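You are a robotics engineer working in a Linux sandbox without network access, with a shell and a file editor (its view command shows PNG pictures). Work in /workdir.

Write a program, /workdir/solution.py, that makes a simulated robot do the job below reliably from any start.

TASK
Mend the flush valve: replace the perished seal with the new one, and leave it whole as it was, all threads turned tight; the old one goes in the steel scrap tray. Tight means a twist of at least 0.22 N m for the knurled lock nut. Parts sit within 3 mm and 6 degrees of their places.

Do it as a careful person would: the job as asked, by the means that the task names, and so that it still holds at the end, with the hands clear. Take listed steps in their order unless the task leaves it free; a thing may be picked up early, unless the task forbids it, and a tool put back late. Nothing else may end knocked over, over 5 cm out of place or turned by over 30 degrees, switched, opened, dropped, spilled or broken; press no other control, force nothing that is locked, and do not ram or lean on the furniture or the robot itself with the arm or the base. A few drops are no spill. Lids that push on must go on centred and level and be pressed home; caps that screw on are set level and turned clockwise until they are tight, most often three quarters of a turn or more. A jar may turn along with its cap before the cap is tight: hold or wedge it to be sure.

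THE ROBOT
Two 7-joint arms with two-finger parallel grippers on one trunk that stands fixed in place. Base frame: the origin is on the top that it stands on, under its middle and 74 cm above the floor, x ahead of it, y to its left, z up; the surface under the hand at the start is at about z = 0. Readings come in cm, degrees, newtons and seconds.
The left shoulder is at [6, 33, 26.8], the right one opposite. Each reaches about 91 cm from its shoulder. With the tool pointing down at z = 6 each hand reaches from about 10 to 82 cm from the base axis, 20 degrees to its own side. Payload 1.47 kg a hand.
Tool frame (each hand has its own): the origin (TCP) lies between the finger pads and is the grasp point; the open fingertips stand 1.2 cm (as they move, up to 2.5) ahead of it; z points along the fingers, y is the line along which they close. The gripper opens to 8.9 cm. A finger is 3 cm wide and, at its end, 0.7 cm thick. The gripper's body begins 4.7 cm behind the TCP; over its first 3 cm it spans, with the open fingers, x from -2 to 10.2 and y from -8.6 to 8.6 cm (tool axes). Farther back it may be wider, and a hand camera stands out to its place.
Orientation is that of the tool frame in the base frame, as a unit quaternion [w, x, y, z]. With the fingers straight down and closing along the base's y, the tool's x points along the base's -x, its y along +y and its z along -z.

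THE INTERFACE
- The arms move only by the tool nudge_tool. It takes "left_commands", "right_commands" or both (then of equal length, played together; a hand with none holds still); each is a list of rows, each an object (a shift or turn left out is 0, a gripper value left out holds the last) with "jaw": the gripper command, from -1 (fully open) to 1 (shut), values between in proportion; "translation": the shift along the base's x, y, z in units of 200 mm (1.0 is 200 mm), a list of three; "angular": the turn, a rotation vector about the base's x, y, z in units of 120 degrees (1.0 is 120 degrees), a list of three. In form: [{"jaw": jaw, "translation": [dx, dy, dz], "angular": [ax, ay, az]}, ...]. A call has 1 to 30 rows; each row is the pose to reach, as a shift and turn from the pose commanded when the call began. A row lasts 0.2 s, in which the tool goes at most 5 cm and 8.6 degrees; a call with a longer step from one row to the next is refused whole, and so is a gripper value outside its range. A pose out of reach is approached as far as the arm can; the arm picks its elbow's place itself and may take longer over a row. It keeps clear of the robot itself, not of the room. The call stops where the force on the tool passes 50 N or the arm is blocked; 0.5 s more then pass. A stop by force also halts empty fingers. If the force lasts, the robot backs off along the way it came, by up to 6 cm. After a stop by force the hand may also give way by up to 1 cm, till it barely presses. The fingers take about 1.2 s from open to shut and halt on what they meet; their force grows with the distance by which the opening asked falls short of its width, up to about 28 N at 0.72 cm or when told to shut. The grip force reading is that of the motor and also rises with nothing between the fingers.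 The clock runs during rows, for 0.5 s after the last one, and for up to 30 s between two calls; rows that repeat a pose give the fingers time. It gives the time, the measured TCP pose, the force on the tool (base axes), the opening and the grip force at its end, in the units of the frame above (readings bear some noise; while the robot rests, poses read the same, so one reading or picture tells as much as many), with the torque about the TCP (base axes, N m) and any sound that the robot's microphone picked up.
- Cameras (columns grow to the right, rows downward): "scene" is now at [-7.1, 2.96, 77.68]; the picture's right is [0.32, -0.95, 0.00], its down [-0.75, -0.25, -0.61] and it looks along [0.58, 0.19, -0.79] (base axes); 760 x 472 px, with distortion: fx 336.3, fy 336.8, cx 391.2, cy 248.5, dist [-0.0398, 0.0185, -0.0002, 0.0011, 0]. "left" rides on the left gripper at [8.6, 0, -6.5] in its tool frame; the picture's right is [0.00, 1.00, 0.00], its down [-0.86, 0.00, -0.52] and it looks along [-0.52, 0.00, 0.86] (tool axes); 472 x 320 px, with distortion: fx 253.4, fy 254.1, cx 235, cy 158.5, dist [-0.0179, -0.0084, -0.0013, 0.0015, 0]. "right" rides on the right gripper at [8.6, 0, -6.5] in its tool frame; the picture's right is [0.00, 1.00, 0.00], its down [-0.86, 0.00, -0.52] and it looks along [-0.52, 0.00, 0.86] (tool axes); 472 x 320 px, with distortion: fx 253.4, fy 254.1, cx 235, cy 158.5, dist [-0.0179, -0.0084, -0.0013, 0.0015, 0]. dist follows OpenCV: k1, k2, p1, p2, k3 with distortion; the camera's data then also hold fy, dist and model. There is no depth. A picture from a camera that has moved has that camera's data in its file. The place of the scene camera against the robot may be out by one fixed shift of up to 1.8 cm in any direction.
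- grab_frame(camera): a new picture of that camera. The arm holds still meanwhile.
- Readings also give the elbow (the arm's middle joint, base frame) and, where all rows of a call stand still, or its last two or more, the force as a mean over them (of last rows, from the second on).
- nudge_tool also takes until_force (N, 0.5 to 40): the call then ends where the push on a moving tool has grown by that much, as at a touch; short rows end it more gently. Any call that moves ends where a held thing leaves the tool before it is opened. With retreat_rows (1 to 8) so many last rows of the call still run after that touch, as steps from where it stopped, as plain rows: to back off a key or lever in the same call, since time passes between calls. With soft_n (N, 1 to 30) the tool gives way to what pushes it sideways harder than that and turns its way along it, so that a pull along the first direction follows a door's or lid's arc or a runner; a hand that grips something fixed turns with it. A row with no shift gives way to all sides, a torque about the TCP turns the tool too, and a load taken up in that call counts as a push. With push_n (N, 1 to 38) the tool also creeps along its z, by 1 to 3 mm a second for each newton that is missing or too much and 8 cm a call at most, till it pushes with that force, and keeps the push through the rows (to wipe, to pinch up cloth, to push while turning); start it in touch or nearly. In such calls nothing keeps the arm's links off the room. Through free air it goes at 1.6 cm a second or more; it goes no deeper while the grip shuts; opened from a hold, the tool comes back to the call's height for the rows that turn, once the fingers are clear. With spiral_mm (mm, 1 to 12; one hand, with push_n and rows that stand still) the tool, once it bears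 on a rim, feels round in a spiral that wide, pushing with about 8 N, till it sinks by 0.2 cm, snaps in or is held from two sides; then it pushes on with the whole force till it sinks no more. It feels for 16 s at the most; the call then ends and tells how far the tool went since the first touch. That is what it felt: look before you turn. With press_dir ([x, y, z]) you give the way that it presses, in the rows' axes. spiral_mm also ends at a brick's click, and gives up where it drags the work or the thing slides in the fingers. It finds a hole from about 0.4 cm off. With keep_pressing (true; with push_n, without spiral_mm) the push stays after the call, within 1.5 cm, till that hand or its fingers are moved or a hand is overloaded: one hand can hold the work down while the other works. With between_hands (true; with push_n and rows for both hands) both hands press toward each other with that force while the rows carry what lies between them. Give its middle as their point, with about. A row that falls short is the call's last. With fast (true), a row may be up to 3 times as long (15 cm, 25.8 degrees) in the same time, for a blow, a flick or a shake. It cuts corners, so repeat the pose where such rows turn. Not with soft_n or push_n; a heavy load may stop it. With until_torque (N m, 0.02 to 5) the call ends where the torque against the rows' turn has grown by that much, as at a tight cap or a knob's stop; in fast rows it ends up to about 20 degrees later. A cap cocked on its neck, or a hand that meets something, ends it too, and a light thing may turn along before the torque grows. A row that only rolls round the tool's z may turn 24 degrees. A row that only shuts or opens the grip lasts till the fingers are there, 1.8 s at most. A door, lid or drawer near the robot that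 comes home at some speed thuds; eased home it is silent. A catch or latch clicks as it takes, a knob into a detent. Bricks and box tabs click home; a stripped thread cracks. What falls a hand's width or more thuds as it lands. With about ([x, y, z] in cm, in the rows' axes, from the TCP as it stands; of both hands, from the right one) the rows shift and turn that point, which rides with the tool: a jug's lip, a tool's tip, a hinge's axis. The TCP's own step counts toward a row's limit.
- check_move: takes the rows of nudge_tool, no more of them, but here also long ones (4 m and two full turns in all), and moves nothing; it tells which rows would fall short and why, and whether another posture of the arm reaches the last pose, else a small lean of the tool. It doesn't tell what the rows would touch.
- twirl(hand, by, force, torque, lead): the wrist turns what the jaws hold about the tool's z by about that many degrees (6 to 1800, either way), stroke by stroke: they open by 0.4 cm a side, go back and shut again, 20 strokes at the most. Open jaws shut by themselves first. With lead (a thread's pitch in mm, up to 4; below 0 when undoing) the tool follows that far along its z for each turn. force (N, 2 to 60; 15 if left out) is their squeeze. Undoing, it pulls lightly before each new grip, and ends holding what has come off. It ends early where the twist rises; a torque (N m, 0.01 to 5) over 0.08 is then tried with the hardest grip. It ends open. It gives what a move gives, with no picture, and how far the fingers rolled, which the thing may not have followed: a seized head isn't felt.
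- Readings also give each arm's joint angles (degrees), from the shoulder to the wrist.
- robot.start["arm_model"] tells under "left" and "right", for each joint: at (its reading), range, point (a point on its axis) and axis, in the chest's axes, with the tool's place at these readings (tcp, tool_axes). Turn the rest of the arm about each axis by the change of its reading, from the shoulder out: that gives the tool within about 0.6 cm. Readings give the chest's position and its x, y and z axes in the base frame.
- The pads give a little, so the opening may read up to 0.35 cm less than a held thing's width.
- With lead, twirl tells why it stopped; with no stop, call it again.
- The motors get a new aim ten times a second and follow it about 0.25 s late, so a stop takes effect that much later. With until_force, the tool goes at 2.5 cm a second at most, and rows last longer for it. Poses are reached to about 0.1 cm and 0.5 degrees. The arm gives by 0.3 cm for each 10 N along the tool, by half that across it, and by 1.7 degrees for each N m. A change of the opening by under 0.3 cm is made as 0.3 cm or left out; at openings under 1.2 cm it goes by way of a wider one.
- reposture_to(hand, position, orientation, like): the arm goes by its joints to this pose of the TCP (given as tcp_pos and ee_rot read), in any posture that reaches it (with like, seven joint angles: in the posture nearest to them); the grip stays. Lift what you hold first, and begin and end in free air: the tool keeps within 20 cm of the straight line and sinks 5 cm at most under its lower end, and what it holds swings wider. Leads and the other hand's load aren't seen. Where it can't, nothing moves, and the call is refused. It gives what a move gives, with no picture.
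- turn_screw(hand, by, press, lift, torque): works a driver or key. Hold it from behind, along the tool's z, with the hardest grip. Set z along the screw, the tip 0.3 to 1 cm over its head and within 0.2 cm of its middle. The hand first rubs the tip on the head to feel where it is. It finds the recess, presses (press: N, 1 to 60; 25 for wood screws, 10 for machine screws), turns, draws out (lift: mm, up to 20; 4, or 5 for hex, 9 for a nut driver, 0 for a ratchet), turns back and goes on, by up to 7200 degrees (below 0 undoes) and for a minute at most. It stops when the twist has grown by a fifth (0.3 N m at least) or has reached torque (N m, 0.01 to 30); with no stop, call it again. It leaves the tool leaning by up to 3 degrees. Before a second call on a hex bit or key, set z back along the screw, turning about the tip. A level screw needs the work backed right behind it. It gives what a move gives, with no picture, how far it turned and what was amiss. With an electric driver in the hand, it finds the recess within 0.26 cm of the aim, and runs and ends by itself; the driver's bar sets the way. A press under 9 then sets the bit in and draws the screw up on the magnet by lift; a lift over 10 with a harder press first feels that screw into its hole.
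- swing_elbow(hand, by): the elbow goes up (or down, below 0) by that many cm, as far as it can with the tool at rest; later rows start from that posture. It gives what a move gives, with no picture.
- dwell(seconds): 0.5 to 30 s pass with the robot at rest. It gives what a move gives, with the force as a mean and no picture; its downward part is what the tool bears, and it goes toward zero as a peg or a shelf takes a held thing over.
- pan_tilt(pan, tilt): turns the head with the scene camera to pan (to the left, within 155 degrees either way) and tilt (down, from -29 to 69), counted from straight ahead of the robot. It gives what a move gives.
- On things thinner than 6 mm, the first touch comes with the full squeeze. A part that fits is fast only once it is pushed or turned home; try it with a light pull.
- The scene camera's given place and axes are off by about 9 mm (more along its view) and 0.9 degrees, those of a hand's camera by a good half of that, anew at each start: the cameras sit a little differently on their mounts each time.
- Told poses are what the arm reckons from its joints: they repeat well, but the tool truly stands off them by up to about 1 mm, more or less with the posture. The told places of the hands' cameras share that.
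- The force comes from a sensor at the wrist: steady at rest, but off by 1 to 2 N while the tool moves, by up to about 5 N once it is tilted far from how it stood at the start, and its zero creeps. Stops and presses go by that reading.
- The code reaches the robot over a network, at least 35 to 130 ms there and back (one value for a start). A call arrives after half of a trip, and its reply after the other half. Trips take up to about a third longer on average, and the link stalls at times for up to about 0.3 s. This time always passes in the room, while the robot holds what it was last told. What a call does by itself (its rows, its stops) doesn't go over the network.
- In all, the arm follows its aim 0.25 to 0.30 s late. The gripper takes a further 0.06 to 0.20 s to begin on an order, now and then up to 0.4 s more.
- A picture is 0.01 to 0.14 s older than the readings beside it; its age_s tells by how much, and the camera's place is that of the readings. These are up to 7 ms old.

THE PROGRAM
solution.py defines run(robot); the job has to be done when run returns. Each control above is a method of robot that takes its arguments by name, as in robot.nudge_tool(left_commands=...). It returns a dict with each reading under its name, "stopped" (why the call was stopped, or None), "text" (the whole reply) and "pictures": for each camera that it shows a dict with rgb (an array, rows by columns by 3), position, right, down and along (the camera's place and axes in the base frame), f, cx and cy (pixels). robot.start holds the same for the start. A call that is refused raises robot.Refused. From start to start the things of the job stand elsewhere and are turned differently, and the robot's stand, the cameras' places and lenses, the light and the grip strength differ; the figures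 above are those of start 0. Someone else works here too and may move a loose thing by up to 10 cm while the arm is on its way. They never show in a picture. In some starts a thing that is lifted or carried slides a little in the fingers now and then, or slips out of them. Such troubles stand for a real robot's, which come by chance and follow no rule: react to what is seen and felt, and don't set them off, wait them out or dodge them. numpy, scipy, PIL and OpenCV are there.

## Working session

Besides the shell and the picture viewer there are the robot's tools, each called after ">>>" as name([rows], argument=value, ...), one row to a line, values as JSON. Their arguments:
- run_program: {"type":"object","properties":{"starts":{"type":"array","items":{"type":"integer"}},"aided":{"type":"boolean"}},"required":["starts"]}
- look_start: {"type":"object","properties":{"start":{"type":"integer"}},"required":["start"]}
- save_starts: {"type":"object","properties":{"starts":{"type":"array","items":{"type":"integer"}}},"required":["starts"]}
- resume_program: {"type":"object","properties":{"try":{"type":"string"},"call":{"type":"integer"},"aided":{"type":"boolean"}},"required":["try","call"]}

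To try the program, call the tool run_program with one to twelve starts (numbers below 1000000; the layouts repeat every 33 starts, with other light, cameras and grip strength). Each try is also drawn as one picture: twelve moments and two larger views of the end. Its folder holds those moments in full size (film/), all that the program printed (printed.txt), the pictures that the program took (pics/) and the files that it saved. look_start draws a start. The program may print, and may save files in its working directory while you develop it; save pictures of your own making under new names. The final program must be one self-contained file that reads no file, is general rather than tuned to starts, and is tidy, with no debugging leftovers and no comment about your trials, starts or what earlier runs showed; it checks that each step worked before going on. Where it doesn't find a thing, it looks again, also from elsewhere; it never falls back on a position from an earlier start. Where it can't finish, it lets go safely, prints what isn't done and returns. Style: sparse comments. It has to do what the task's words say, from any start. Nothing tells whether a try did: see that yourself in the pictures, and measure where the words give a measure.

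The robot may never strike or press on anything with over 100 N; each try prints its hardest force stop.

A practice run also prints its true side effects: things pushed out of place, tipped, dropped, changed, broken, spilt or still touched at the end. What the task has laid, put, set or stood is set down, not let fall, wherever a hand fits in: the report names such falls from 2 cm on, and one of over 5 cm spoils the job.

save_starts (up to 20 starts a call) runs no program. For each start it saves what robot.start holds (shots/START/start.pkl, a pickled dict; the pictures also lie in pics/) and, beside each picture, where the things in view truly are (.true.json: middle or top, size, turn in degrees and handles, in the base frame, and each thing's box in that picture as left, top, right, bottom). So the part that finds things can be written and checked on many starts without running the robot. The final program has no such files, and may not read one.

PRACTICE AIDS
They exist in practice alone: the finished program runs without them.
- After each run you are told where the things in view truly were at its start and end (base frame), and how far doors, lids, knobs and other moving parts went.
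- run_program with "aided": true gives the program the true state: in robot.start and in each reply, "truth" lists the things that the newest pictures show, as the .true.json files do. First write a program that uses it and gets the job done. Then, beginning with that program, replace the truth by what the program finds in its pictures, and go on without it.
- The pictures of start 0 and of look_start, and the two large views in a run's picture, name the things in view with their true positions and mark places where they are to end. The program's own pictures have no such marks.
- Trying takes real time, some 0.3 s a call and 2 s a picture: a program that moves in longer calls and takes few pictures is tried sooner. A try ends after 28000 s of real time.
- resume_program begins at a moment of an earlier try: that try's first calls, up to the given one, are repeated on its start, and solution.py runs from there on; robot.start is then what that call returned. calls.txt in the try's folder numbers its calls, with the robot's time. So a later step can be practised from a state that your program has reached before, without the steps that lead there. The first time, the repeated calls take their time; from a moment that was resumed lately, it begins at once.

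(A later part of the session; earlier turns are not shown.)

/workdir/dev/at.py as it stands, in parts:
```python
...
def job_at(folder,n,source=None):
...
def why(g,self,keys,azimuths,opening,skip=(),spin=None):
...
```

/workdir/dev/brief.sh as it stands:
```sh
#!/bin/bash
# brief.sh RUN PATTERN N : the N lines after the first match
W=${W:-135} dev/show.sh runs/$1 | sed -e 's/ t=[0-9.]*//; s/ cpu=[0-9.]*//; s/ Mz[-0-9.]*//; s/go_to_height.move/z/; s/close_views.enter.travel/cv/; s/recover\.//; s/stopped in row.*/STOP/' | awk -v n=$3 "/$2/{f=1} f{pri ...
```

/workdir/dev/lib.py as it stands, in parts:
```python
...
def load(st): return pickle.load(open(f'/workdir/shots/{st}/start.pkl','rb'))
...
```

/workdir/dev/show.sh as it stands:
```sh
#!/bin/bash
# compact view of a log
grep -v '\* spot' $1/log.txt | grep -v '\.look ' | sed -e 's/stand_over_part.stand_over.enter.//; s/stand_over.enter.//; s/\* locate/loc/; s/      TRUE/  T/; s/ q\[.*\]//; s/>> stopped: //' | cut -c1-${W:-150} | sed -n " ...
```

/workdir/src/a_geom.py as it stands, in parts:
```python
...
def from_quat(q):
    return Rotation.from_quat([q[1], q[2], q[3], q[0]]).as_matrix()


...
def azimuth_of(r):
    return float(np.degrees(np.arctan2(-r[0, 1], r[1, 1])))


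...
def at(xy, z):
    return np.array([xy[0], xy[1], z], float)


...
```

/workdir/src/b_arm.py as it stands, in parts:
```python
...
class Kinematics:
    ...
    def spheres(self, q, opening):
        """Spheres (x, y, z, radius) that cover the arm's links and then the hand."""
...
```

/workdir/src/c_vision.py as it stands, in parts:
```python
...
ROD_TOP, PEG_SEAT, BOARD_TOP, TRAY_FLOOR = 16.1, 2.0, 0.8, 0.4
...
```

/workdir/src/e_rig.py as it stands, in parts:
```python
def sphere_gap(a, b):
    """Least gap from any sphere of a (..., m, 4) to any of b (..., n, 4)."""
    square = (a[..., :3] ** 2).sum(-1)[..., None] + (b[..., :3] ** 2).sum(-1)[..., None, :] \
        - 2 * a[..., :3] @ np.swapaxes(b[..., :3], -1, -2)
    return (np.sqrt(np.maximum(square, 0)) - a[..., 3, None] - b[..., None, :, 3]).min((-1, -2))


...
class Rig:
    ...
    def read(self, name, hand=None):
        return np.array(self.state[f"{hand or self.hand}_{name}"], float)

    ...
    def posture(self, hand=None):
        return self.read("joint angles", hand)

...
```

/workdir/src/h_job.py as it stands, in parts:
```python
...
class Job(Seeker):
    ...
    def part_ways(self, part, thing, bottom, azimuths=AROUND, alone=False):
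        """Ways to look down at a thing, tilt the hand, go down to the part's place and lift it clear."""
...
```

>>> run_program(starts=[33,35,36,37,38,39,40,41,43,44,46,48], aided=true)

```text
start 33: the program ran to its end; ended at 525 s after 310 calls; force stops 0; side effects: none; picture: runs/033_start33/film.png
truly, at the start (base frame, cm): flush valve base middle [48.2, 24.7, 8.1], turned 177.0 degrees; new seal middle [25.1, 28.5, 2.3], turned 179.0 degrees; overflow tube middle [48.2, 24.7, 8.2], turned 177.0 degrees; valve float middle [48.2, 24.7, 6.0], turned 177.0 degrees; valve housing middle [48.2, 24.7, 7.8], turned 177.0 degrees; knurled lock nut middle [48.2, 24.7, 15.2], turned 177.0 degrees; perished seal middle [48.2, 24.7, 3.5], turned 177.0 degrees; scrap top [78.9, 28.2, 0.4], turned 154.0 degrees; valve leaflet middle [53.8, -13.7, 13.3], turned 172.0 degrees; seal board middle [25.1, 28.5, 1.4], turned 179.0 degrees
truly, at the end (base frame, cm): flush valve base middle [48.1, 24.6, 8.1], turned 178.0 degrees; new seal middle [48.0, 24.5, 3.5], turned 165.0 degrees; overflow tube middle [48.1, 24.5, 8.2], turned 178.0 degrees; valve float middle [48.1, 24.5, 6.0], turned 178.0 degrees; valve housing middle [48.1, 24.5, 7.8], turned 102.0 degrees; knurled lock nut middle [48.1, 24.6, 15.2], turned -51.0 degrees; perished seal middle [79.2, 28.2, 0.7], turned -31.0 degrees; scrap top [79.0, 28.2, 0.4], turned 154.0 degrees; valve leaflet middle [53.8, -13.7, 13.3], turned 172.0 degrees; seal board middle [25.1, 28.5, 1.4], turned 179.0 degrees; steel scrap tray middle [79.0, 28.2, 1.4], turned 154.0 degrees
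! drop housing at 181 take [57. 10. 24.]
Trying again: the housing slipped out of the fingers
! drop housing at 199 refit [57. 24. 29.]
Trying again: the housing slipped out of the fingers
The seal is replaced and the lock nut is tight.
calls 306 sim 524.6 real 872

start 35: the program ran to its end; ended at 474 s after 343 calls; force stops 0; side effects: fv seal on the floor; picture: runs/033_start35/film.png
truly, at the start (base frame, cm): flush valve base middle [49.4, 26.4, 8.1], turned 158.0 degrees; new seal middle [29.4, 18.7, 2.3], turned -168.0 degrees; overflow tube middle [49.4, 26.4, 8.2], turned 158.0 degrees; valve float middle [49.4, 26.4, 6.0], turned 158.0 degrees; valve housing middle [49.4, 26.4, 7.8], turned 158.0 degrees; knurled lock nut middle [49.4, 26.4, 15.2], turned 158.0 degrees; perished seal middle [49.4, 26.4, 3.5], turned 158.0 degrees; scrap top [77.5, 11.9, 0.4], turned 166.0 degrees; valve leaflet middle [50.7, -15.1, 13.3], turned 164.0 degrees; seal board middle [29.4, 18.7, 1.4], turned -168.0 degrees; steel scrap tray middle [77.5, 11.9, 1.4], turned 166.0 degrees
truly, at the end (base frame, cm): flush valve base middle [49.1, 26.3, 8.1], turned 159.0 degrees; overflow tube middle [57.1, 12.0, 4.5], turned 129.0 degrees; valve float middle [57.1, 12.0, 2.3], turned 129.0 degrees; valve housing middle [64.7, 23.9, 6.6], turned 129.0 degrees; knurled lock nut middle [48.1, 10.5, 0.8], turned -97.0 degrees; perished seal middle [77.5, 11.7, 0.7], turned 114.0 degrees; scrap top [77.5, 11.9, 0.4], turned 166.0 degrees; valve leaflet middle [50.7, -15.1, 13.3], turned 164.0 degrees; steel scrap tray middle [77.5, 11.9, 1.4], turned 166.0 degrees
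! drop new seal at 139 refit [41. 22. 19.]
Trying again: the new seal slipped out of the fingers
Trying again: the valve can't be found
Trying again: the valve can't be found
Trying again: the valve can't be found
Trying again: the valve can't be found
Trying again: the valve can't be found
Trying again: the valve can't be found
Stopped: the valve can't be found
Not done: put on the new seal; put on the overflow tube; put on the housing; screw the lock nut on tight
calls 341 sim 473.5 real 750

start 36: the program ran to its end; ended at 524 s after 332 calls; force stops 0; side effects: none; picture: runs/033_start36/film.png
truly, at the start (base frame, cm): flush valve base middle [10.7, 15.7, 8.1], turned 91.0 degrees; valve housing middle [10.7, 15.7, 7.8], turned 91.0 degrees; knurled lock nut middle [10.7, 15.7, 15.2], turned 91.0 degrees; scrap top [28.0, -15.3, 0.4], turned 109.0 degrees; seal board middle [21.2, 44.0, 1.4], turned 65.0 degrees; steel scrap tray middle [28.0, -15.3, 1.4], turned 109.0 degrees
truly, at the end (base frame, cm): flush valve base middle [10.3, 16.2, 8.1], turned 98.0 degrees; new seal middle [10.3, 16.3, 3.5], turned -7.0 degrees; overflow tube middle [10.2, 16.2, 8.2], turned 98.0 degrees; valve float middle [10.2, 16.2, 6.0], turned 98.0 degrees; valve housing middle [10.2, 16.3, 7.8], turned 98.0 degrees; knurled lock nut middle [10.3, 16.2, 15.2], turned 170.0 degrees; perished seal middle [28.3, -14.9, 0.7], turned -160.0 degrees; scrap top [28.1, -15.3, 0.4], turned 109.0 degrees; valve leaflet middle [-17.7, 21.9, 13.3], turned 84.0 degrees; purple towel middle [-10.8, -22.3, 1.8], its own corners [[-8.6, -29.0, 0.3], [-1.6, -14.3, 0.3], [-22.6, -12.5, 0.3], [-10.6, -27.7, 4.8]], 32% lying open; seal board middle [21.2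, 44.0, 1.4], turned 65.0 degrees
truly, parts that move: radiator bleed key turns from 0 (shut) to 90 (open) degrees: -0 at the start, -0 to -0 on the way, -0 at the end
The seal is replaced and the lock nut is tight.
calls 332 sim 523.7 real 1024

start 37: the program ran to its end; ended at 635 s after 407 calls; force stops 0; side effects: none; picture: runs/033_start37/film.png
truly, at the start (base frame, cm): flush valve base middle [8.0, -17.1, 8.1], turned -130.0 degrees; valve housing middle [8.0, -17.1, 7.8], turned -130.0 degrees; knurled lock nut middle [8.0, -17.1, 15.2], turned -130.0 degrees; scrap top [10.9, 10.9, 0.4], turned -90.0 degrees; small t-shirt middle [42.8, -56.1, 3.2], its own corners (two of the hem, then the upper outer ends) [[34.9, -56.5, 0.1], [42.1, -55.7, 0.1], [47.7, -65.9, 0.1], [37.3, -48.4, 0.1]], the middle of its top edge [51.2, -58.3, 0.5], 21% lying open; valve leaflet middle [45.2, -19.1, 13.3], turned -81.0 degrees; purple towel middle [40.8, 22.3, 1.8], its own corners [[38.6, 29.0, 0.3], [31.6, 14.3, 0.3], [52.6, 12.5, 0.3], [40.6, 27.7, 4.8]], 32% lying open; seal board middle [13.4, -52.1, 1.4], turned -119.0 degrees; steel scrap tray middle [10.9, 10.9, 1.4], turned -90.0 degrees
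truly, at the end (base frame, cm): flush valve base middle [8.6, -16.9, 8.1], turned -141.0 degrees; new seal middle [8.6, -16.8, 3.5], turned -29.0 degrees; valve housing middle [8.6, -16.9, 7.8], turned -141.0 degrees; knurled lock nut middle [8.6, -16.9, 15.2], turned -80.0 degrees; perished seal middle [11.0, 10.9, 0.7], turned 157.0 degrees; scrap top [10.9, 10.9, 0.4], turned -90.0 degrees; purple towel middle [40.8, 22.3, 1.8], its own corners [[38.6, 29.0, 0.3], [31.6, 14.3, 0.3], [52.6, 12.5, 0.3], [40.6, 27.7, 4.8]], 32% lying open; steel scrap tray middle [10.9, 10.9, 1.4], turned -90.0 degrees; valve leaflet middle [45.2, -19.1, 13.3], turned -81.0 degrees
! drop overflow tube at 166 take [  9. -17.  17.]
Trying again: the overflow tube slipped out of the fingers
Trying again: the overflow tube slipped out of the fingers
! drop overflow tube at 251 take [23. -3. 13.]
Trying again: the overflow tube slipped out of the fingers
The seal is replaced and the lock nut is tight.
calls 403 sim 634.8 real 1241

start 38: the program ran to its end; ended at 439 s after 257 calls; force stops 0; side effects: none; picture: runs/033_start38/film.png
truly, at the start (base frame, cm): flush valve base middle [51.1, 23.5, 8.1], turned 127.0 degrees; new seal middle [20.8, 23.1, 2.3], turned -172.0 degrees; overflow tube middle [51.1, 23.5, 8.2], turned 127.0 degrees; valve float middle [51.1, 23.5, 6.0], turned 127.0 degrees; valve housing middle [51.1, 23.5, 7.8], turned 127.0 degrees; knurled lock nut middle [51.1, 23.5, 15.2], turned 127.0 degrees; perished seal middle [51.1, 23.5, 3.5], turned 127.0 degrees; scrap top [83.4, 28.2, 0.4], turned -168.0 degrees; valve leaflet middle [57.6, -17.8, 13.3], turned 169.0 degrees; seal board middle [20.8, 23.1, 1.4], turned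 -172.0 degrees; small t-shirt middle [13.9, -12.8, 3.2], its own corners (two of the hem, then the upper outer ends) [[13.5, -4.9, 0.1], [14.3, -12.1, 0.1], [4.1, -17.7, 0.1], [21.6, -7.3, 0.1]], the middle of its top edge [11.7, -21.2, 0.5], 21% lying open
truly, at the end (base frame, cm): flush valve base middle [50.6, 23.3, 8.1], turned 128.0 degrees; new seal middle [50.6, 23.4, 3.5], turned 157.0 degrees; overflow tube middle [50.5, 23.3, 8.2], turned 128.0 degrees; valve float middle [50.5, 23.3, 6.0], turned 128.0 degrees; valve housing middle [50.5, 23.3, 7.8], turned 129.0 degrees; knurled lock nut middle [50.6, 23.3, 15.2], turned -97.0 degrees; perished seal middle [83.2, 28.3, 0.7], turned -154.0 degrees; scrap top [83.4, 28.2, 0.4], turned -168.0 degrees; valve leaflet middle [57.6, -17.8, 13.3], turned 169.0 degrees; seal board middle [20.8, 23.2, 1.4], turned -172.0 degrees; steel scrap tray middle [83.4, 28.2, 1.4], turned -168.0 degrees
The seal is replaced and the lock nut is tight.
calls 257 sim 439.4 real 756

start 39: the program ran to its end; ended at 915 s after 561 calls; force stops 0; side effects: none; picture: runs/033_start39/film.png
truly, at the start (base frame, cm): flush valve base middle [46.0, 11.9, 8.1], turned 113.0 degrees; new seal middle [26.3, 21.1, 2.3], turned 153.0 degrees; overflow tube middle [46.0, 11.9, 8.2], turned 113.0 degrees; valve float middle [46.0, 11.9, 6.0], turned 113.0 degrees; valve housing middle [46.0, 11.9, 7.8], turned 113.0 degrees; knurled lock nut middle [46.0, 11.9, 15.2], turned 113.0 degrees; perished seal middle [46.0, 11.9, 3.5], turned 113.0 degrees; scrap top [78.3, 7.4, 0.4], turned -170.0 degrees; valve leaflet middle [55.5, -14.6, 13.3], turned -173.0 degrees; seal board middle [26.3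, 21.1, 1.4], turned 153.0 degrees
truly, at the end (base frame, cm): flush valve base middle [46.0, 11.8, 8.1], turned 120.0 degrees; new seal middle [46.0, 11.8, 3.5], turned 25.0 degrees; valve housing middle [45.9, 11.8, 7.8], turned 121.0 degrees; knurled lock nut middle [46.0, 11.8, 15.2], turned -127.0 degrees; perished seal middle [78.4, 7.1, 0.7], turned 3.0 degrees; scrap top [78.3, 7.4, 0.4], turned -170.0 degrees; candle middle [40.0, -59.0, 29.8], turned -180.0 degrees; potted plant middle [25.0, -58.0, 38.5], turned -180.0 degrees; valve leaflet middle [55.5, -14.6, 13.3], turned -173.0 degrees; seal board middle [26.3, 21.1, 1.4], turned 153.0 degrees; steel scrap tray middle [78.3, 7.4, 1.4], turned -170.0 degrees
! drop perished seal at 121 take [46. 13. 12.]
Trying again: the perished seal slipped out of the fingers
! drop perished seal at 187 discard [55.  8. 19.]
Trying again: the perished seal slipped out of the fingers
Trying again: the perished seal can't be gripped
Trying again: the perished seal can't be gripped
Trying again: the perished seal can't be gripped
The seal is replaced and the lock nut is tight.
calls 557 sim 914.5 real 1502

start 40: the program ran to its end; ended at 376 s after 307 calls; force stops 0; side effects: none; picture: runs/033_start40/film.png
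truly, at the start (base frame, cm): flush valve base middle [3.0, -19.4, 8.1], turned -99.0 degrees; valve housing middle [3.0, -19.4, 7.8], turned -99.0 degrees; knurled lock nut middle [3.0, -19.4, 15.2], turned -99.0 degrees; scrap top [17.6, 6.4, 0.4], turned -76.0 degrees; valve leaflet middle [39.7, -27.4, 13.3], turned -93.0 degrees; small t-shirt middle [37.8, -61.1, 3.2], its own corners (two of the hem, then the upper outer ends) [[29.9, -61.5, 0.1], [37.1, -60.7, 0.1], [42.7, -70.9, 0.1], [32.3, -53.4, 0.1]], the middle of its top edge [46.2, -63.3, 0.5], 21% lying open; purple towel middle [35.8, 17.3, 1.8], its own corners [[33.6, 24.0, 0.3], [26.6, 9.3, 0.3], [47.6, 7.5, 0.3], [35.6, 22.7, 4.8]], 32% lying open; radiator bleed key middle [67.6, 19.5, 0.0], turned to -0.0 degrees (shut 0.0, open 90.0); steel scrap tray middle [17.6, 6.4, 1.4], turned -76.0 degrees
truly, at the end (base frame, cm): flush valve base middle [3.1, -19.6, 8.1], turned -97.0 degrees; new seal middle [19.2, -35.1, 0.3], turned 156.0 degrees; overflow tube middle [-7.5, -46.6, 4.5], turned 98.0 degrees; valve float middle [-7.4, -46.5, 2.3], turned 98.0 degrees; valve housing middle [16.5, -22.5, 6.6], turned -142.0 degrees; knurled lock nut middle [18.0, -12.0, 0.8], turned -86.0 degrees; perished seal middle [17.7, 6.3, 0.7], turned 37.0 degrees; scrap top [17.6, 6.5, 0.4], turned -76.0 degrees; valve leaflet middle [39.7, -27.4, 13.3], turned -93.0 degrees; seal board middle [9.2, -52.4, 1.4], turned -112.0 degrees; radiator bleed key middle [67.6, 19.5, 0.0], turned to -0.0 degrees (shut 0.0, open 90.0); small t-shirt middle [37.8, -61.1, 3.2], its own corners (two of the hem, then the upper outer ends) [[29.9, -61.5, 0.1], [37.1, -60.7, 0.1], [42.7, -70.9, 0.1], [32.3, -53.4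, 0.1]], the middle of its top edge [46.2, -63.3, 0.5], 21% lying open; purple towel middle [35.8, 17.3, 1.8], its own corners [[33.6, 24.0, 0.3], [26.6, 9.3, 0.3], [47.6, 7.5, 0.3], [35.6, 22.7, 4.8]], 32% lying open
truly, parts that move: radiator bleed key turns from 0 (shut) to 90 (open) degrees: -0 at the start, -0 to -0 on the way, -0 at the end
! drop new seal at 208 refit [ 21. -40.  30.]
Trying again: the new seal slipped out of the fingers
Trying again: no clear way to the new seal
Trying again: no clear way to the new seal
Trying again: no clear way to the new seal
Trying again: no clear way to the new seal
Trying again: no clear way to the new seal
Trying again: no clear way to the new seal
Stopped: no clear way to the new seal
Not done: put on the new seal; put on the overflow tube; put on the housing; screw the lock nut on tight
calls 305 sim 375.6 real 696

start 41: the program ran to its end; ended at 476 s after 291 calls; force stops 0; side effects: none; picture: runs/033_start41/film.png
truly, at the start (base frame, cm): flush valve base middle [39.5, 5.7, 8.1], turned 137.0 degrees; new seal middle [24.6, 28.1, 2.3], turned -166.0 degrees; overflow tube middle [39.5, 5.7, 8.2], turned 137.0 degrees; valve float middle [39.5, 5.7, 6.0], turned 137.0 degrees; valve housing middle [39.5, 5.7, 7.8], turned 137.0 degrees; knurled lock nut middle [39.5, 5.7, 15.2], turned 137.0 degrees; perished seal middle [39.5, 5.7, 3.5], turned 137.0 degrees; scrap top [82.5, 27.5, 0.4], turned -163.0 degrees; valve leaflet middle [57.6, -15.8, 13.3], turned 174.0 degrees; seal board middle [24.6, 28.1, 1.4], turned -166.0 degrees; small t-shirt middle [13.9, -12.8, 3.2], its own corners (two of the hem, then the upper outer ends) [[13.5, -4.9, 0.1], [14.3, -12.1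, 0.1], [4.1, -17.7, 0.1], [21.6, -7.3, 0.1]], the middle of its top edge [11.7, -21.2, 0.5], 21% lying open
truly, at the end (base frame, cm): flush valve base middle [39.4, 5.6, 8.1], turned 140.0 degrees; new seal middle [39.3, 5.6, 3.5], turned -82.0 degrees; overflow tube middle [39.4, 5.6, 8.2], turned 139.0 degrees; valve float middle [39.4, 5.6, 6.0], turned 139.0 degrees; valve housing middle [39.4, 5.6, 7.8], turned -127.0 degrees; knurled lock nut middle [39.4, 5.6, 15.2], turned -92.0 degrees; perished seal middle [82.5, 27.7, 0.7], turned 169.0 degrees; scrap top [82.5, 27.5, 0.4], turned -163.0 degrees; candle middle [40.0, -59.0, 29.8], turned 180.0 degrees; valve leaflet middle [57.6, -15.8, 13.3], turned 174.0 degrees; potted plant middle [25.0, -58.0, 38.5], turned 180.0 degrees; seal board middle [24.6, 28.1, 1.4], turned -166.0 degrees; small t-shirt middle [13.9, -12.8, 3.2], its own corners (two of the hem, then the upper outer ends) [[13.5, -4.9, 0.1], [14.3, -12.1, 0.1], [4.1, -17.7, 0.1], [21.6, -7.3, 0.1]], the middle of its top edge [11.7, -21.2, 0.5], 21% lying open
! drop housing at 93 take [40.  6. 15.]
Trying again: the housing doesn't come up
! drop housing at 193 take [56. 10. 18.]
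Trying again: the housing slipped out of the fingers
The seal is replaced and the lock nut is tight.
calls 287 sim 475.6 real 845

start 43: the program ran to its end; ended at 461 s after 272 calls; force stops 0; side effects: none; picture: runs/033_start43/film.png
truly, at the start (base frame, cm): flush valve base middle [46.1, 6.4, 8.1], turned 122.0 degrees; new seal middle [26.1, 29.5, 2.3], turned -168.0 degrees; overflow tube middle [46.1, 6.4, 8.2], turned 122.0 degrees; valve float middle [46.1, 6.4, 6.0], turned 122.0 degrees; valve housing middle [46.1, 6.4, 7.8], turned 122.0 degrees; knurled lock nut middle [46.1, 6.4, 15.2], turned 122.0 degrees; perished seal middle [46.1, 6.4, 3.5], turned 122.0 degrees; scrap top [78.1, 31.9, 0.4], turned -179.0 degrees; valve leaflet middle [52.4, -17.4, 13.3], turned 172.0 degrees; seal board middle [26.1, 29.5, 1.4], turned -168.0 degrees; small t-shirt middle [13.9, -12.8, 3.2], its own corners (two of the hem, then the upper outer ends) [[13.5, -4.9, 0.1], [14.3, -12.1, 0.1], [4.1, -17.7, 0.1], [21.6, -7.3, 0.1]], the middle of its top edge [11.7, -21.2, 0.5], 21% lying open
truly, at the end (base frame, cm): flush valve base middle [46.3, 6.3, 8.1], turned 134.0 degrees; new seal middle [46.3, 6.3, 3.5], turned 7.0 degrees; overflow tube middle [46.3, 6.4, 8.2], turned 124.0 degrees; valve float middle [46.3, 6.5, 6.0], turned 124.0 degrees; valve housing middle [46.3, 6.4, 7.8], turned 129.0 degrees; knurled lock nut middle [46.3, 6.3, 15.2], turned -87.0 degrees; perished seal middle [78.3, 32.4, 0.7], turned -159.0 degrees; scrap top [78.1, 31.9, 0.4], turned -179.0 degrees; valve leaflet middle [52.4, -17.4, 13.3], turned 172.0 degrees; candle middle [40.0, -59.0, 29.8], turned 180.0 degrees; potted plant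 middle [25.0, -58.0, 38.5], turned 180.0 degrees; seal board middle [26.1, 29.5, 1.4], turned -168.0 degrees
! drop lock nut at 197 take [44. 22.  7.]
Trying again: the lock nut slipped out of the fingers
The seal is replaced and the lock nut is tight.
calls 270 sim 461.0 real 818

start 44: the program ran to its end; ended at 505 s after 302 calls; force stops 0; side effects: none; picture: runs/033_start44/film.png
truly, at the start (base frame, cm): flush valve base middle [42.8, 11.7, 8.1], turned 127.0 degrees; new seal middle [23.9, 25.0, 2.3], turned 162.0 degrees; overflow tube middle [42.8, 11.7, 8.2], turned 127.0 degrees; valve float middle [42.8, 11.7, 6.0], turned 127.0 degrees; valve housing middle [42.8, 11.7, 7.8], turned 127.0 degrees; knurled lock nut middle [42.8, 11.7, 15.2], turned 127.0 degrees; perished seal middle [42.8, 11.7, 3.5], turned 127.0 degrees; scrap top [85.6, 13.3, 0.4], turned 157.0 degrees; valve leaflet middle [52.6, -14.1, 13.3], turned -177.0 degrees; seal board middle [23.9, 25.0, 1.4], turned 162.0 degrees; small t-shirt middle [13.9, -12.8, 3.2], its own corners (two of the hem, then the upper outer ends) [[13.5, -4.9, 0.1], [14.3, -12.1, 0.1], [4.1, -17.7, 0.1], [21.6, -7.3, 0.1]], the middle of its top edge [11.7, -21.2, 0.5], 21% lying open
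truly, at the end (base frame, cm): flush valve base middle [42.8, 11.4, 8.1], turned 127.0 degrees; new seal middle [42.9, 11.4, 3.5], turned 26.0 degrees; overflow tube middle [42.9, 11.4, 8.2], turned 130.0 degrees; valve float middle [42.9, 11.4, 6.0], turned 128.0 degrees; valve housing middle [42.8, 11.4, 7.8], turned -165.0 degrees; knurled lock nut middle [42.8, 11.4, 15.2], turned -125.0 degrees; perished seal middle [85.4, 13.4, 0.7], turned 134.0 degrees; scrap top [85.6, 13.3, 0.4], turned 157.0 degrees; valve leaflet middle [52.6, -14.1, 13.3], turned -177.0 degrees; candle middle [40.0, -59.0, 29.8], turned 180.0 degrees; potted plant middle [25.0, -58.0, 38.5], turned 180.0 degrees; seal board middle [23.9, 25.0, 1.4], turned 162.0 degrees
Trying again: the housing slipped out of the fingers
! drop housing at 203 take [53. 15. 22.]
Trying again: the housing slipped out of the fingers
The seal is replaced and the lock nut is tight.
calls 300 sim 504.5 real 882

start 46: the program ran to its end; ended at 558 s after 377 calls; force stops 0; side effects: none; picture: runs/033_start46/film.png
truly, at the start (base frame, cm): flush valve base middle [22.9, -40.2, 8.1], turned -130.0 degrees; new seal middle [4.9, -50.1, 2.3], turned -114.0 degrees; overflow tube middle [22.9, -40.2, 8.2], turned -130.0 degrees; valve float middle [22.9, -40.2, 6.0], turned -130.0 degrees; valve housing middle [22.9, -40.2, 7.8], turned -130.0 degrees; knurled lock nut middle [22.9, -40.2, 15.2], turned -130.0 degrees; perished seal middle [22.9, -40.2, 3.5], turned -130.0 degrees; scrap top [13.4, 9.5, 0.4], turned -76.0 degrees; valve leaflet middle [42.9, -24.1, 13.3], turned -96.0 degrees; purple towel middle [35.8, 17.3, 1.8], its own corners [[33.6, 24.0, 0.3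], [26.6, 9.3, 0.3], [47.6, 7.5, 0.3], [35.6, 22.7, 4.8]], 32% lying open; seal board middle [4.9, -50.1, 1.4], turned -114.0 degrees; steel scrap tray middle [13.4, 9.5, 1.4], turned -76.0 degrees
truly, at the end (base frame, cm): flush valve base middle [21.9, -40.7, 8.1], turned -128.0 degrees; new seal middle [21.9, -40.7, 3.5], turned -115.0 degrees; valve housing middle [21.9, -40.7, 7.8], turned -68.0 degrees; knurled lock nut middle [21.9, -40.7, 15.2], turned 85.0 degrees; perished seal middle [13.4, 9.6, 0.7], turned -68.0 degrees; scrap top [13.4, 9.5, 0.4], turned -76.0 degrees; valve leaflet middle [42.9, -24.1, 13.3], turned -96.0 degrees; seal board middle [4.9, -50.1, 1.4], turned -114.0 degrees; small t-shirt middle [37.8, -61.1, 3.2], its own corners (two of the hem, then the upper outer ends) [[29.9, -61.5, 0.1], [37.1, -60.7, 0.1], [42.7, -70.9, 0.1], [32.3, -53.4, 0.1]], the middle of its top edge [46.2, -63.3, 0.5], 21% lying open; radiator bleed key middle [67.6, 19.5, 0.0], turned to -0.0 degrees (shut 0.0, open 90.0); purple towel middle [35.8, 17.3, 1.8], its own corners [[33.6, 24.0, 0.3], [26.6, 9.3, 0.3], [47.6, 7.5, 0.3], [35.6, 22.7, 4.8]], 32% lying open
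truly, parts that move: radiator bleed key turns from 0 (shut) to 90 (open) degrees: -0 at the start, -0 to -0 on the way, -0 at the end
The seal is replaced and the lock nut is tight.
calls 377 sim 557.8 real 1082

start 48: the program ran to its end; ended at 563 s after 384 calls; force stops 0; side effects: none; picture: runs/033_start48/film.png
truly, at the start (base frame, cm): flush valve base middle [21.1, -23.6, 8.1], turned -127.0 degrees; valve housing middle [21.1, -23.6, 7.8], turned -127.0 degrees; knurled lock nut middle [21.1, -23.6, 15.2], turned -127.0 degrees; perished seal middle [21.1, -23.6, 3.5], turned -127.0 degrees; scrap top [13.4, 10.4, 0.4], turned -68.0 degrees; valve leaflet middle [46.1, -18.3, 13.3], turned -83.0 degrees; small t-shirt middle [42.8, -56.1, 3.2], its own corners (two of the hem, then the upper outer ends) [[34.9, -56.5, 0.1], [42.1, -55.7, 0.1], [47.7, -65.9, 0.1], [37.3, -48.4, 0.1]], the middle of its top edge [51.2, -58.3, 0.5], 21% lying open; purple towel middle [40.8, 22.2, 1.8], its own corners [[38.6, 29.0, 0.3], [31.6, 14.3, 0.3], [52.6, 12.5, 0.3], [40.6, 27.7, 4.8]], 32% lying open
truly, at the end (base frame, cm): flush valve base middle [20.2, -24.2, 8.1], turned -137.0 degrees; overflow tube middle [20.1, -24.2, 8.2], turned -133.0 degrees; valve float middle [20.0, -24.2, 6.0], turned -133.0 degrees; valve housing middle [20.1, -24.2, 7.8], turned -137.0 degrees; knurled lock nut middle [20.2, -24.2, 15.2], turned -113.0 degrees; perished seal middle [13.4, 10.3, 0.7], turned 87.0 degrees; scrap top [13.4, 10.4, 0.4], turned -68.0 degrees; valve leaflet middle [46.1, -18.3, 13.3], turned -83.0 degrees; purple towel middle [40.8, 22.2, 1.8], its own corners [[38.6, 29.0, 0.3], [31.6, 14.3, 0.3], [52.6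, 12.5, 0.3], [40.6, 27.7, 4.8]], 32% lying open; radiator bleed key middle [72.6, 24.5, 0.0], turned to -0.0 degrees (shut 0.0, open 90.0); seal board middle [13.8, -51.9, 1.4], turned -119.0 degrees
truly, parts that move: radiator bleed key turns from 0 (shut) to 90 (open) degrees: -0 at the start, -0 to -0 on the way, -0 at the end
! drop new seal at 189 take [ 14. -53.  15.]
Trying again: the new seal slipped out of the fingers
! drop new seal at 206 take [ 13. -52.  15.]
Trying again: the new seal slipped out of the fingers
The seal is replaced and the lock nut is tight.
calls 380 sim 562.6 real 1065
```

```bash
cd /workdir; W=170 dev/brief.sh 033_start40 "INJECTED" 32 | cut -c1-150; echo; W=170 dev/brief.sh 033_start39 "^187 " 300 | grep -v "hunt\.\| grip \| z [LR]\|take.move" | cut -c1-130 | head -48; echo; grep -n "turn_as_taken\|refit.stand_over_part.*travel\|take.stand.*travel" runs/033_start46/log.txt | cut -c1-170 | sed -e 's/stand_over_part.stand_over.enter.//; s/F\[.*w/w/'
```

```text
    ! INJECTED DROP new seal
208 refit.travel R p[21.05 -39.98 29.59] az-174 F[-0.3 -0.1 0.0] w0.00
  T new[19.2, -35.1, 0.3]/156.0/tilt180
209 grip R p[21.05 -39.98 29.59] az-174 F[-0.4 -0.1 0.3] w5.96
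210 z R p[21.05 -39.99 30.00] az-174 F[-0.3 -0.1 -0.3] w5.96
211 grip R p[21.05 -40.00 30.00] az-174 F[-0.3 -0.2 -0.2] w8.83
212 hunt.scout.travel R p[29.14 -39.18 38.01] az-180 F[0.0 -0.2 0.3] w8.83
    * sightings [(1.0, [19.0, -35.1, 0.2, 0.0, 0.0])]
214 hunt.cv R p[18.94 -35.14 20.61] az-150 F[-0.3 0.3 0.3] w8.83
216 hunt.cv R p[17.34 -44.34 37.14] az178 F[0.0 0.6 -0.5] w8.83
217 hunt.cv R p[19.01 -35.07 20.62] az120 F[-0.4 0.0 0.1] w8.83
    * fit_part (1.07, [19.16, -35.09, 0.25, 0.0, 0.0], -0.25)
219 take.travel REFUSED it found no way there; nothing moved
220 take.travel REFUSED it found no way there; nothing moved
221 take.travel REFUSED it found no way there; nothing moved
222 take.travel REFUSED it found no way there; nothing moved
223 take.travel REFUSED it found no way there; nothing moved
224 take.travel REFUSED it found no way there; nothing moved
225 z R p[18.99 -35.15 30.02] az120 F[0.0 0.1 -0.1] w8.83
226 grip R p[19.00 -35.15 30.02] az120 F[-0.2 0.1 -0.2] w8.83
227 hunt.scout.travel R p[29.17 -39.22 37.94] az135 F[-0.1 0.1 -0.3] w8.83
    * sightings [(1.02, [19.1, -35.0, 0.2, 0.0, 0.0])]
229 hunt.cv R p[19.91 -35.39 27.96] az-169 F[0.1 -0.2 -0.2] w8.83
230 hunt.cv R p[19.08 -35.00 20.60] az-150 F[-0.1 -0.2 -0.2] w8.83
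232 hunt.cv R p[18.12 -28.18 27.56] az-176 F[-0.2 0.4 0.1] w8.83
233 hunt.cv R p[19.02 -35.02 20.58] az120 F[0.0 0.2 -0.1] w8.83
    * fit_part (1.07, [19.16, -35.1, 0.25, 0.0, 0.0], -0.25)
235 take.travel REFUSED it found no way there; nothing moved
236 take.travel REFUSED it found no way there; nothing moved
237 take.travel REFUSED it found no way there; nothing moved
238 take.travel REFUSED it found no way there; nothing moved
239 take.travel REFUSED it found no way there; nothing moved

187 discard.travel L p[55.08 8.12 18.66] az122 F[-0.2 0.1 0.0] w0.00
  T hous[60.1, 18.1, 6.6]/129.0 old[56.6, 13.6, 0.3]/123.0/tilt180
    * sightings [(0.98, [56.4, 13.5, 0.2, 0.0, 0.0]), (0.42, [48.2, -8.0, 0.2, 0.0, 0.0]), (0.42, [73.9, 9.9, 0.6, 0.0, 0.0])]
    * fit_part (0.5, [49.08, 11.64, -0.76, -0.76, -48.49], -0.25)
    * sightings [(0.98, [56.5, 13.4, 0.2, 0.0, 0.0]), (0.48, [74.1, -5.2, 0.2, 0.0, 0.0]), (0.46, [74.3, 9.5, 0.6, 0.0, 0.0])]
    * fit_part (0.47, [48.83, 11.26, -0.11, -7.56, -35.97], -0.25)
    * sightings [(0.97, [56.6, 13.6, 0.2, 0.0, 0.0]), (0.48, [74.3, 9.5, 0.6, 0.0, 0.0]), (0.48, [63.8, 18.9, 0.2, 0.0, 0.0])]
    * fit_part (0.47, [74.92, 3.38, 2.86, 13.82, -2.75], -0.25)
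    * sightings [(0.63, [56.5, 13.4, 0.2, 0.0, 0.0]), (0.48, [62.9, 12.5, 0.2, 0.0, 0.0]), (0.48, [74.1, 8.8, 0.6, 0.0, 0.0])]
    * fit_part (0.69, [56.53, 13.47, 0.25, 0.0, 0.0], -0.25)
    * sightings [(0.93, [56.7, 13.7, 0.2, 0.0, 0.0]), (0.48, [58.1, -6.6, 0.2, 0.0, 0.0]), (0.45, [48.9, 12.8, 0.2, 0.0, 0.0])]
    * fit_part (0.37, [51.84, -7.83, 0.25, 0.0, 0.0], -0.25)
    * sightings [(0.96, [56.4, 13.4, 0.2, 0.0, 0.0]), (0.47, [74.0, 9.7, 0.6, 0.0, 0.0]), (0.37, [75.2, 3.1, 0.6, 0.0, 0.0])]
    * fit_part (0.45, [75.1, 2.56, 2.77, 33.48, -4.1], -0.25)
    * sightings [(0.98, [56.5, 13.6, 0.2, 0.0, 0.0]), (0.49, [63.2, 24.1, 0.2, 0.0, 0.0]), (0.47, [65.8, 21.8, 0.2, 0.0, 0.0])]
    * fit_part (0.21, [60.75, 16.56, 5.09, -2.34, -31.28], -0.25)
    * sightings [(0.46, [44.0, 9.8, 0.2, 0.0, 0.0]), (0.43, [35.6, -9.5, 0.2, 0.0, 0.0]), (0.41, [43.8, 13.6, 0.2, 0.0, 0.0])]
    * fit_part (0.46, [45.23, 8.41, -0.76, -55.23, 15.51], -0.25)
248 take.travel L p[45.87 11.84 21.61] az30 F[-0.5 0.0 0.3] w8.84
    loc ('valve', np.True_, [45.96, 11.82])
252 take.close_in.lower.z L p[45.29 11.47 5.86] az30 F[-0.2 0.4 0.8] w5.96
253 take.close_in.lower.z L p[45.25 11.42 4.86] az30 F[-0.2 0.8 0.9] w5.96
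254 take.close_in.shut_on.grip L p[45.24 11.40 4.86] az30 F[0.0 0.4 1.2] w3.76
255 take.close_in.grip L p[45.24 11.40 4.85] az30 F[-0.3 0.6 0.9] w6.01
256 take.z L p[45.22 11.50 21.65] az30 F[-0.1 0.6 0.5] w6.01
257 take.travel L p[45.92 11.87 21.61] az30 F[-0.7 -0.4 0.7] w6.01
    loc ('valve', np.True_, [46.01, 11.81])
261 take.close_in.lower.z L p[45.33 11.43 5.88] az30 F[-0.1 1.0 0.7] w6.01
262 take.close_in.lower.z L p[45.33 11.44 4.84] az30 F[-0.2 1.0 0.6] w6.01
263 take.close_in.shut_on.grip L p[45.31 11.39 4.84] az30 F[0.1 0.5 0.8] w3.76
  T base[46.0, 11.8, 8.1]/114.0
264 take.close_in.grip L p[45.31 11.39 4.83] az30 F[-0.5 0.9 0.8] w6.01
265 take.z L p[45.24 11.44 21.60] az30 F[-0.3 0.6 0.2] w6.01
    * sightings [(0.97, [56.5, 13.6, 0.2, 0.0, 0.0]), (0.41, [74.2, 10.1, 0.6, 0.0, 0.0]), (0.4, [75.3, 3.8, 0.6, 0.0, 0.0])]
    * fit_part (0.57, [49.22, 11.92, -0.95, 7.46, -54.96], -0.25)
    * sightings [(0.96, [56.3, 13.4, 0.2, 0.0, 0.0]), (0.36, [35.3, -10.0, 0.2, 0.0, 0.0]), (0.35, [74.2, -5.1, 0.2, 0.0, 0.0])]
    * fit_part (0.51, [56.55, 13.48, 0.25, 0.0, 0.0], -0.25)
    * sightings [(0.96, [56.5, 13.6, 0.2, 0.0, 0.0]), (0.44, [74.0, 9.7, 0.6, 0.0, 0.0]), (0.29, [82.5, 11.0, 0.6, 0.0, 0.0])]
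    * fit_part (0.46, [73.64, 10.06, 1.98, 40.52, 17.39], -0.25)
    * sightings [(0.95, [56.5, 13.8, 0.2, 0.0, 0.0]), (0.39, [58.4, -6.6, 0.2, 0.0, 0.0]), (0.38, [35.7, -9.2, 0.2, 0.0, 0.0])]
    * sightings [(0.97, [56.5, 13.6, 0.2, 0.0, 0.0]), (0.46, [63.2, 24.1, 0.2, 0.0, 0.0]), (0.44, [66.3, 22.5, 0.2, 0.0, 0.0])]
    * fit_part (0.18, [60.23, 16.83, 4.83, 1.5, -21.21], -0.25)
    * sightings [(0.44, [35.8, -9.7, 0.2, 0.0, 0.0]), (0.41, [52.1, -7.6, 0.2, 0.0, 0.0]), (0.41, [49.6, -8.0, 0.2, 0.0, 0.0])]
    * fit_part (0.44, [34.34, -10.3, 0.16, 0.82, 51.76], -0.25)
    * sightings [(0.47, [35.1, -9.7, 0.2, 0.0, 0.0]), (0.18, [37.6, -24.3, 0.2, 0.0, 0.0]), (-0.07, [41.2, -10.4, 0.2, 0.0, 0.0])]
    * fit_part (0.45, [35.72, -9.77, 0.25, 0.0, 0.0], -0.25)
    * sightings [(0.53, [56.4, 13.4, 0.2, 0.0, 0.0]), (0.37, [73.8, 8.9, 0.6, 0.0, 0.0]), (0.35, [73.5, -5.3, 0.2, 0.0, 0.0])]
319 take.travel L p[46.06 11.79 21.61] az-60 F[-0.5 -0.3 0.5] w8.88

272:149 t=203.1 cpu=0.5 take.travel R p[16.83 -64.17 27.02] az151 w4.56 q[-66 -29 -4 137 -2 72 -40]
273:150 t=205.8 take.travel R p[20.75 -37.77 23.62] az-60 w4.56 q[31 -89 -10 167 -28 101 -95]
293:163 t=228.3 take.travel R p[21.27 -37.49 23.60] az-75 w7.13 q[33 -81 -11 165 -28 100 -77]
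313:176 t=253.7 take.travel R p[16.09 -51.25 33.02] az107 w3.69 q[-68 -67 1 149 6 86 6]
314:177 t=255.9 take.travel R p[22.17 -40.35 21.59] az60 w3.69 q[-45 -69 15 164 14 84 79]
341:193 t=285.1 cpu=0.9 take.travel R p[15.51 7.40 26.46] az117 w5.95 q[31 -27 37 135 29 58 115]
342:194 t=286.6 take.travel R p[43.42 -20.26 43.11] az85 w5.95 q[-10 -40 17 127 23 64 92]
343:195 t=288.4 take.travel R p[28.33 -54.45 57.88] az55 w5.95 q[-51 -53 -3 120 17 69 70]
344:196 t=291.0 take.travel R p[3.59 -52.89 10.05] az60 w5.92 q[-100 -28 -3 164 5 61 15]
354:204 t=302.9 refit.travel R p[22.08 -40.31 21.61] az60 w4.65 q[-45 -69 15 164 14 85 79]
373:215 t=323.4 cpu=0.7 take.travel R p[15.54 -49.08 21.24] az113 w5.95 q[-62 -55 -1 160 2 82 4]
374:216 t=327.2 take.travel R p[4.48 -69.01 14.49] az-120 w5.95 q[-88 -14 -4 146 -2 48 -151]
384:224 t=336.4 refit.travel R p[4.23 -68.84 27.25] az-120 w2.36 q[-87 -23 -5 132 -2 71 -151]
386:225 t=339.5 refit.travel R p[22.12 -30.40 26.84] az-0 w2.36 q[33 -70 -13 156 -12 94 -152]
405:236 t=356.3 cpu=0.5 take.travel R p[22.30 -40.34 27.04] az1 w3.69 q[34 -79 -28 152 -29 104 -160]
406:237 t=357.9 take.travel R p[22.48 -13.45 18.74] az-0 w3.69 q[51 -43 -0 159 -1 64 -129]
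416:245 t=369.3 refit.travel R p[22.05 -30.46 29.29] az-0 w5.80 q[33 -69 -12 151 -11 97 -153]
435:256 t=387.8 cpu=0.5 take.travel R p[16.48 -59.04 27.80] az-93 w7.13 q[-23 -47 -38 138 -17 84 -135]
436:257 t=389.6 take.travel R p[16.59 -64.55 7.09] az-105 w7.13 q[-68 -9 -4 156 -1 32 -146]
```

```bash
cd /workdir; cat > /tmp/a3.py <<'E'
exec(open('/workdir/dev/at.py').read())
j,g=job_at('/workdir/runs/033_start46',246); globals().update({k:v for k,v in g.items() if not k.startswith('__')})
np.set_printoptions(precision=1,suppress=True,linewidth=200)
p=j.housing; print(p.azimuth,p.pitch,j.load and j.load.name)
for up in (5,3,2):
    keys=[(at(j.valve.place,z+p.hold),p.behind,0,p.pitch) for z in (ROD_TOP+up,p.seat)]
    why(g,j,keys,[p.azimuth],p.spread,[j.valve])
j,g=job_at('/workdir/runs/033_start40',218); globals().update({k:v for k,v in g.items() if not k.startswith('__')})
s,rec=pickle.load(open('/workdir/runs/033_start40/replay.pkl','rb')); arm=j.arms[j.hand]
def sg(q): sp=arm.spheres(np.array(q),8.8); return round(float(sphere_gap(sp[17:],sp[:9])),1)
print('now',j.posture(),sg(j.posture()))
for n,kw,r in rec[218:224]: print(np.array(kw['position']),np.array(kw['like']),sg(kw['like']),round(azimuth_of(from_quat(kw['orientation']))))
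for w in j.part_ways(j.spare,j.spare,0.)[:12]: print(w.azimuth,round(w.cost),w.postures[0],[sg(q) for q in w.postures])
E
python3 /tmp/a3.py
```

```text
300.0 90.0 housing
300.0 ok [ -25.  -65.   -0.  179.   -0.   65. -145.] {'lim': -2.3}
300.0 ok [ -25.  -65.   -0.  179.   -0.   65. -145.] {'lim': -2.3}
300.0 ok [ -25.  -65.   -0.  179.   -0.   65. -145.] {'lim': -2.3}
Trying again: the new seal slipped out of the fingers
now [-30.2 -84.3  13.2 169.   13.2  95.1  32.4] 1.5
[ 19.2 -35.1  16. ] [-26.4 -87.7  15.5 177.3  15.5  90.3  49.3] 1.4 105
[ 19.2 -35.1  16. ] [-26.4 -87.7  15.5 177.3  15.5  90.3  64.3] 0.7 90
[ 19.1 -35.   18.3] [-28.3 -86.   14.4 173.2  14.4  92.7  48.4] 1.5 105
[ 19.2 -35.1  16. ] [  8.4 -87.7 -15.5 177.3 -15.5  90.3  82.7] 1.5 105
[ 18.3 -35.8  18.8] [-10.9 -86.   -1.2 173.2  -1.2  92.7  57.6] 0.9 111
[ 18.4 -35.5  19.9] [-20.5 -85.2   6.  171.1   6.   93.9  45. ] 1.0 115
105.0 58 [-26.4 -87.7  15.5 177.3  15.5  90.3  49.3] [1.4, 1.8, 2.2, 2.6, 3.0, 3.2, 2.9, 1.5, 2.9, 3.3, 2.9, 3.0]
90.0 59 [-26.4 -87.7  15.5 177.3  15.5  90.3  64.3] [0.7, 0.8, 1.0, 1.3, 1.5, 2.4, 1.5, 0.9, 1.5, 2.3, 1.5, 1.6]
105.0 59 [  8.4 -87.7 -15.5 177.3 -15.5  90.3  82.7] [1.5, 1.8, 2.2, 2.6, 3.0, 3.2, 2.9, 1.5, 2.9, 3.3, 2.9, 2.3]
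```

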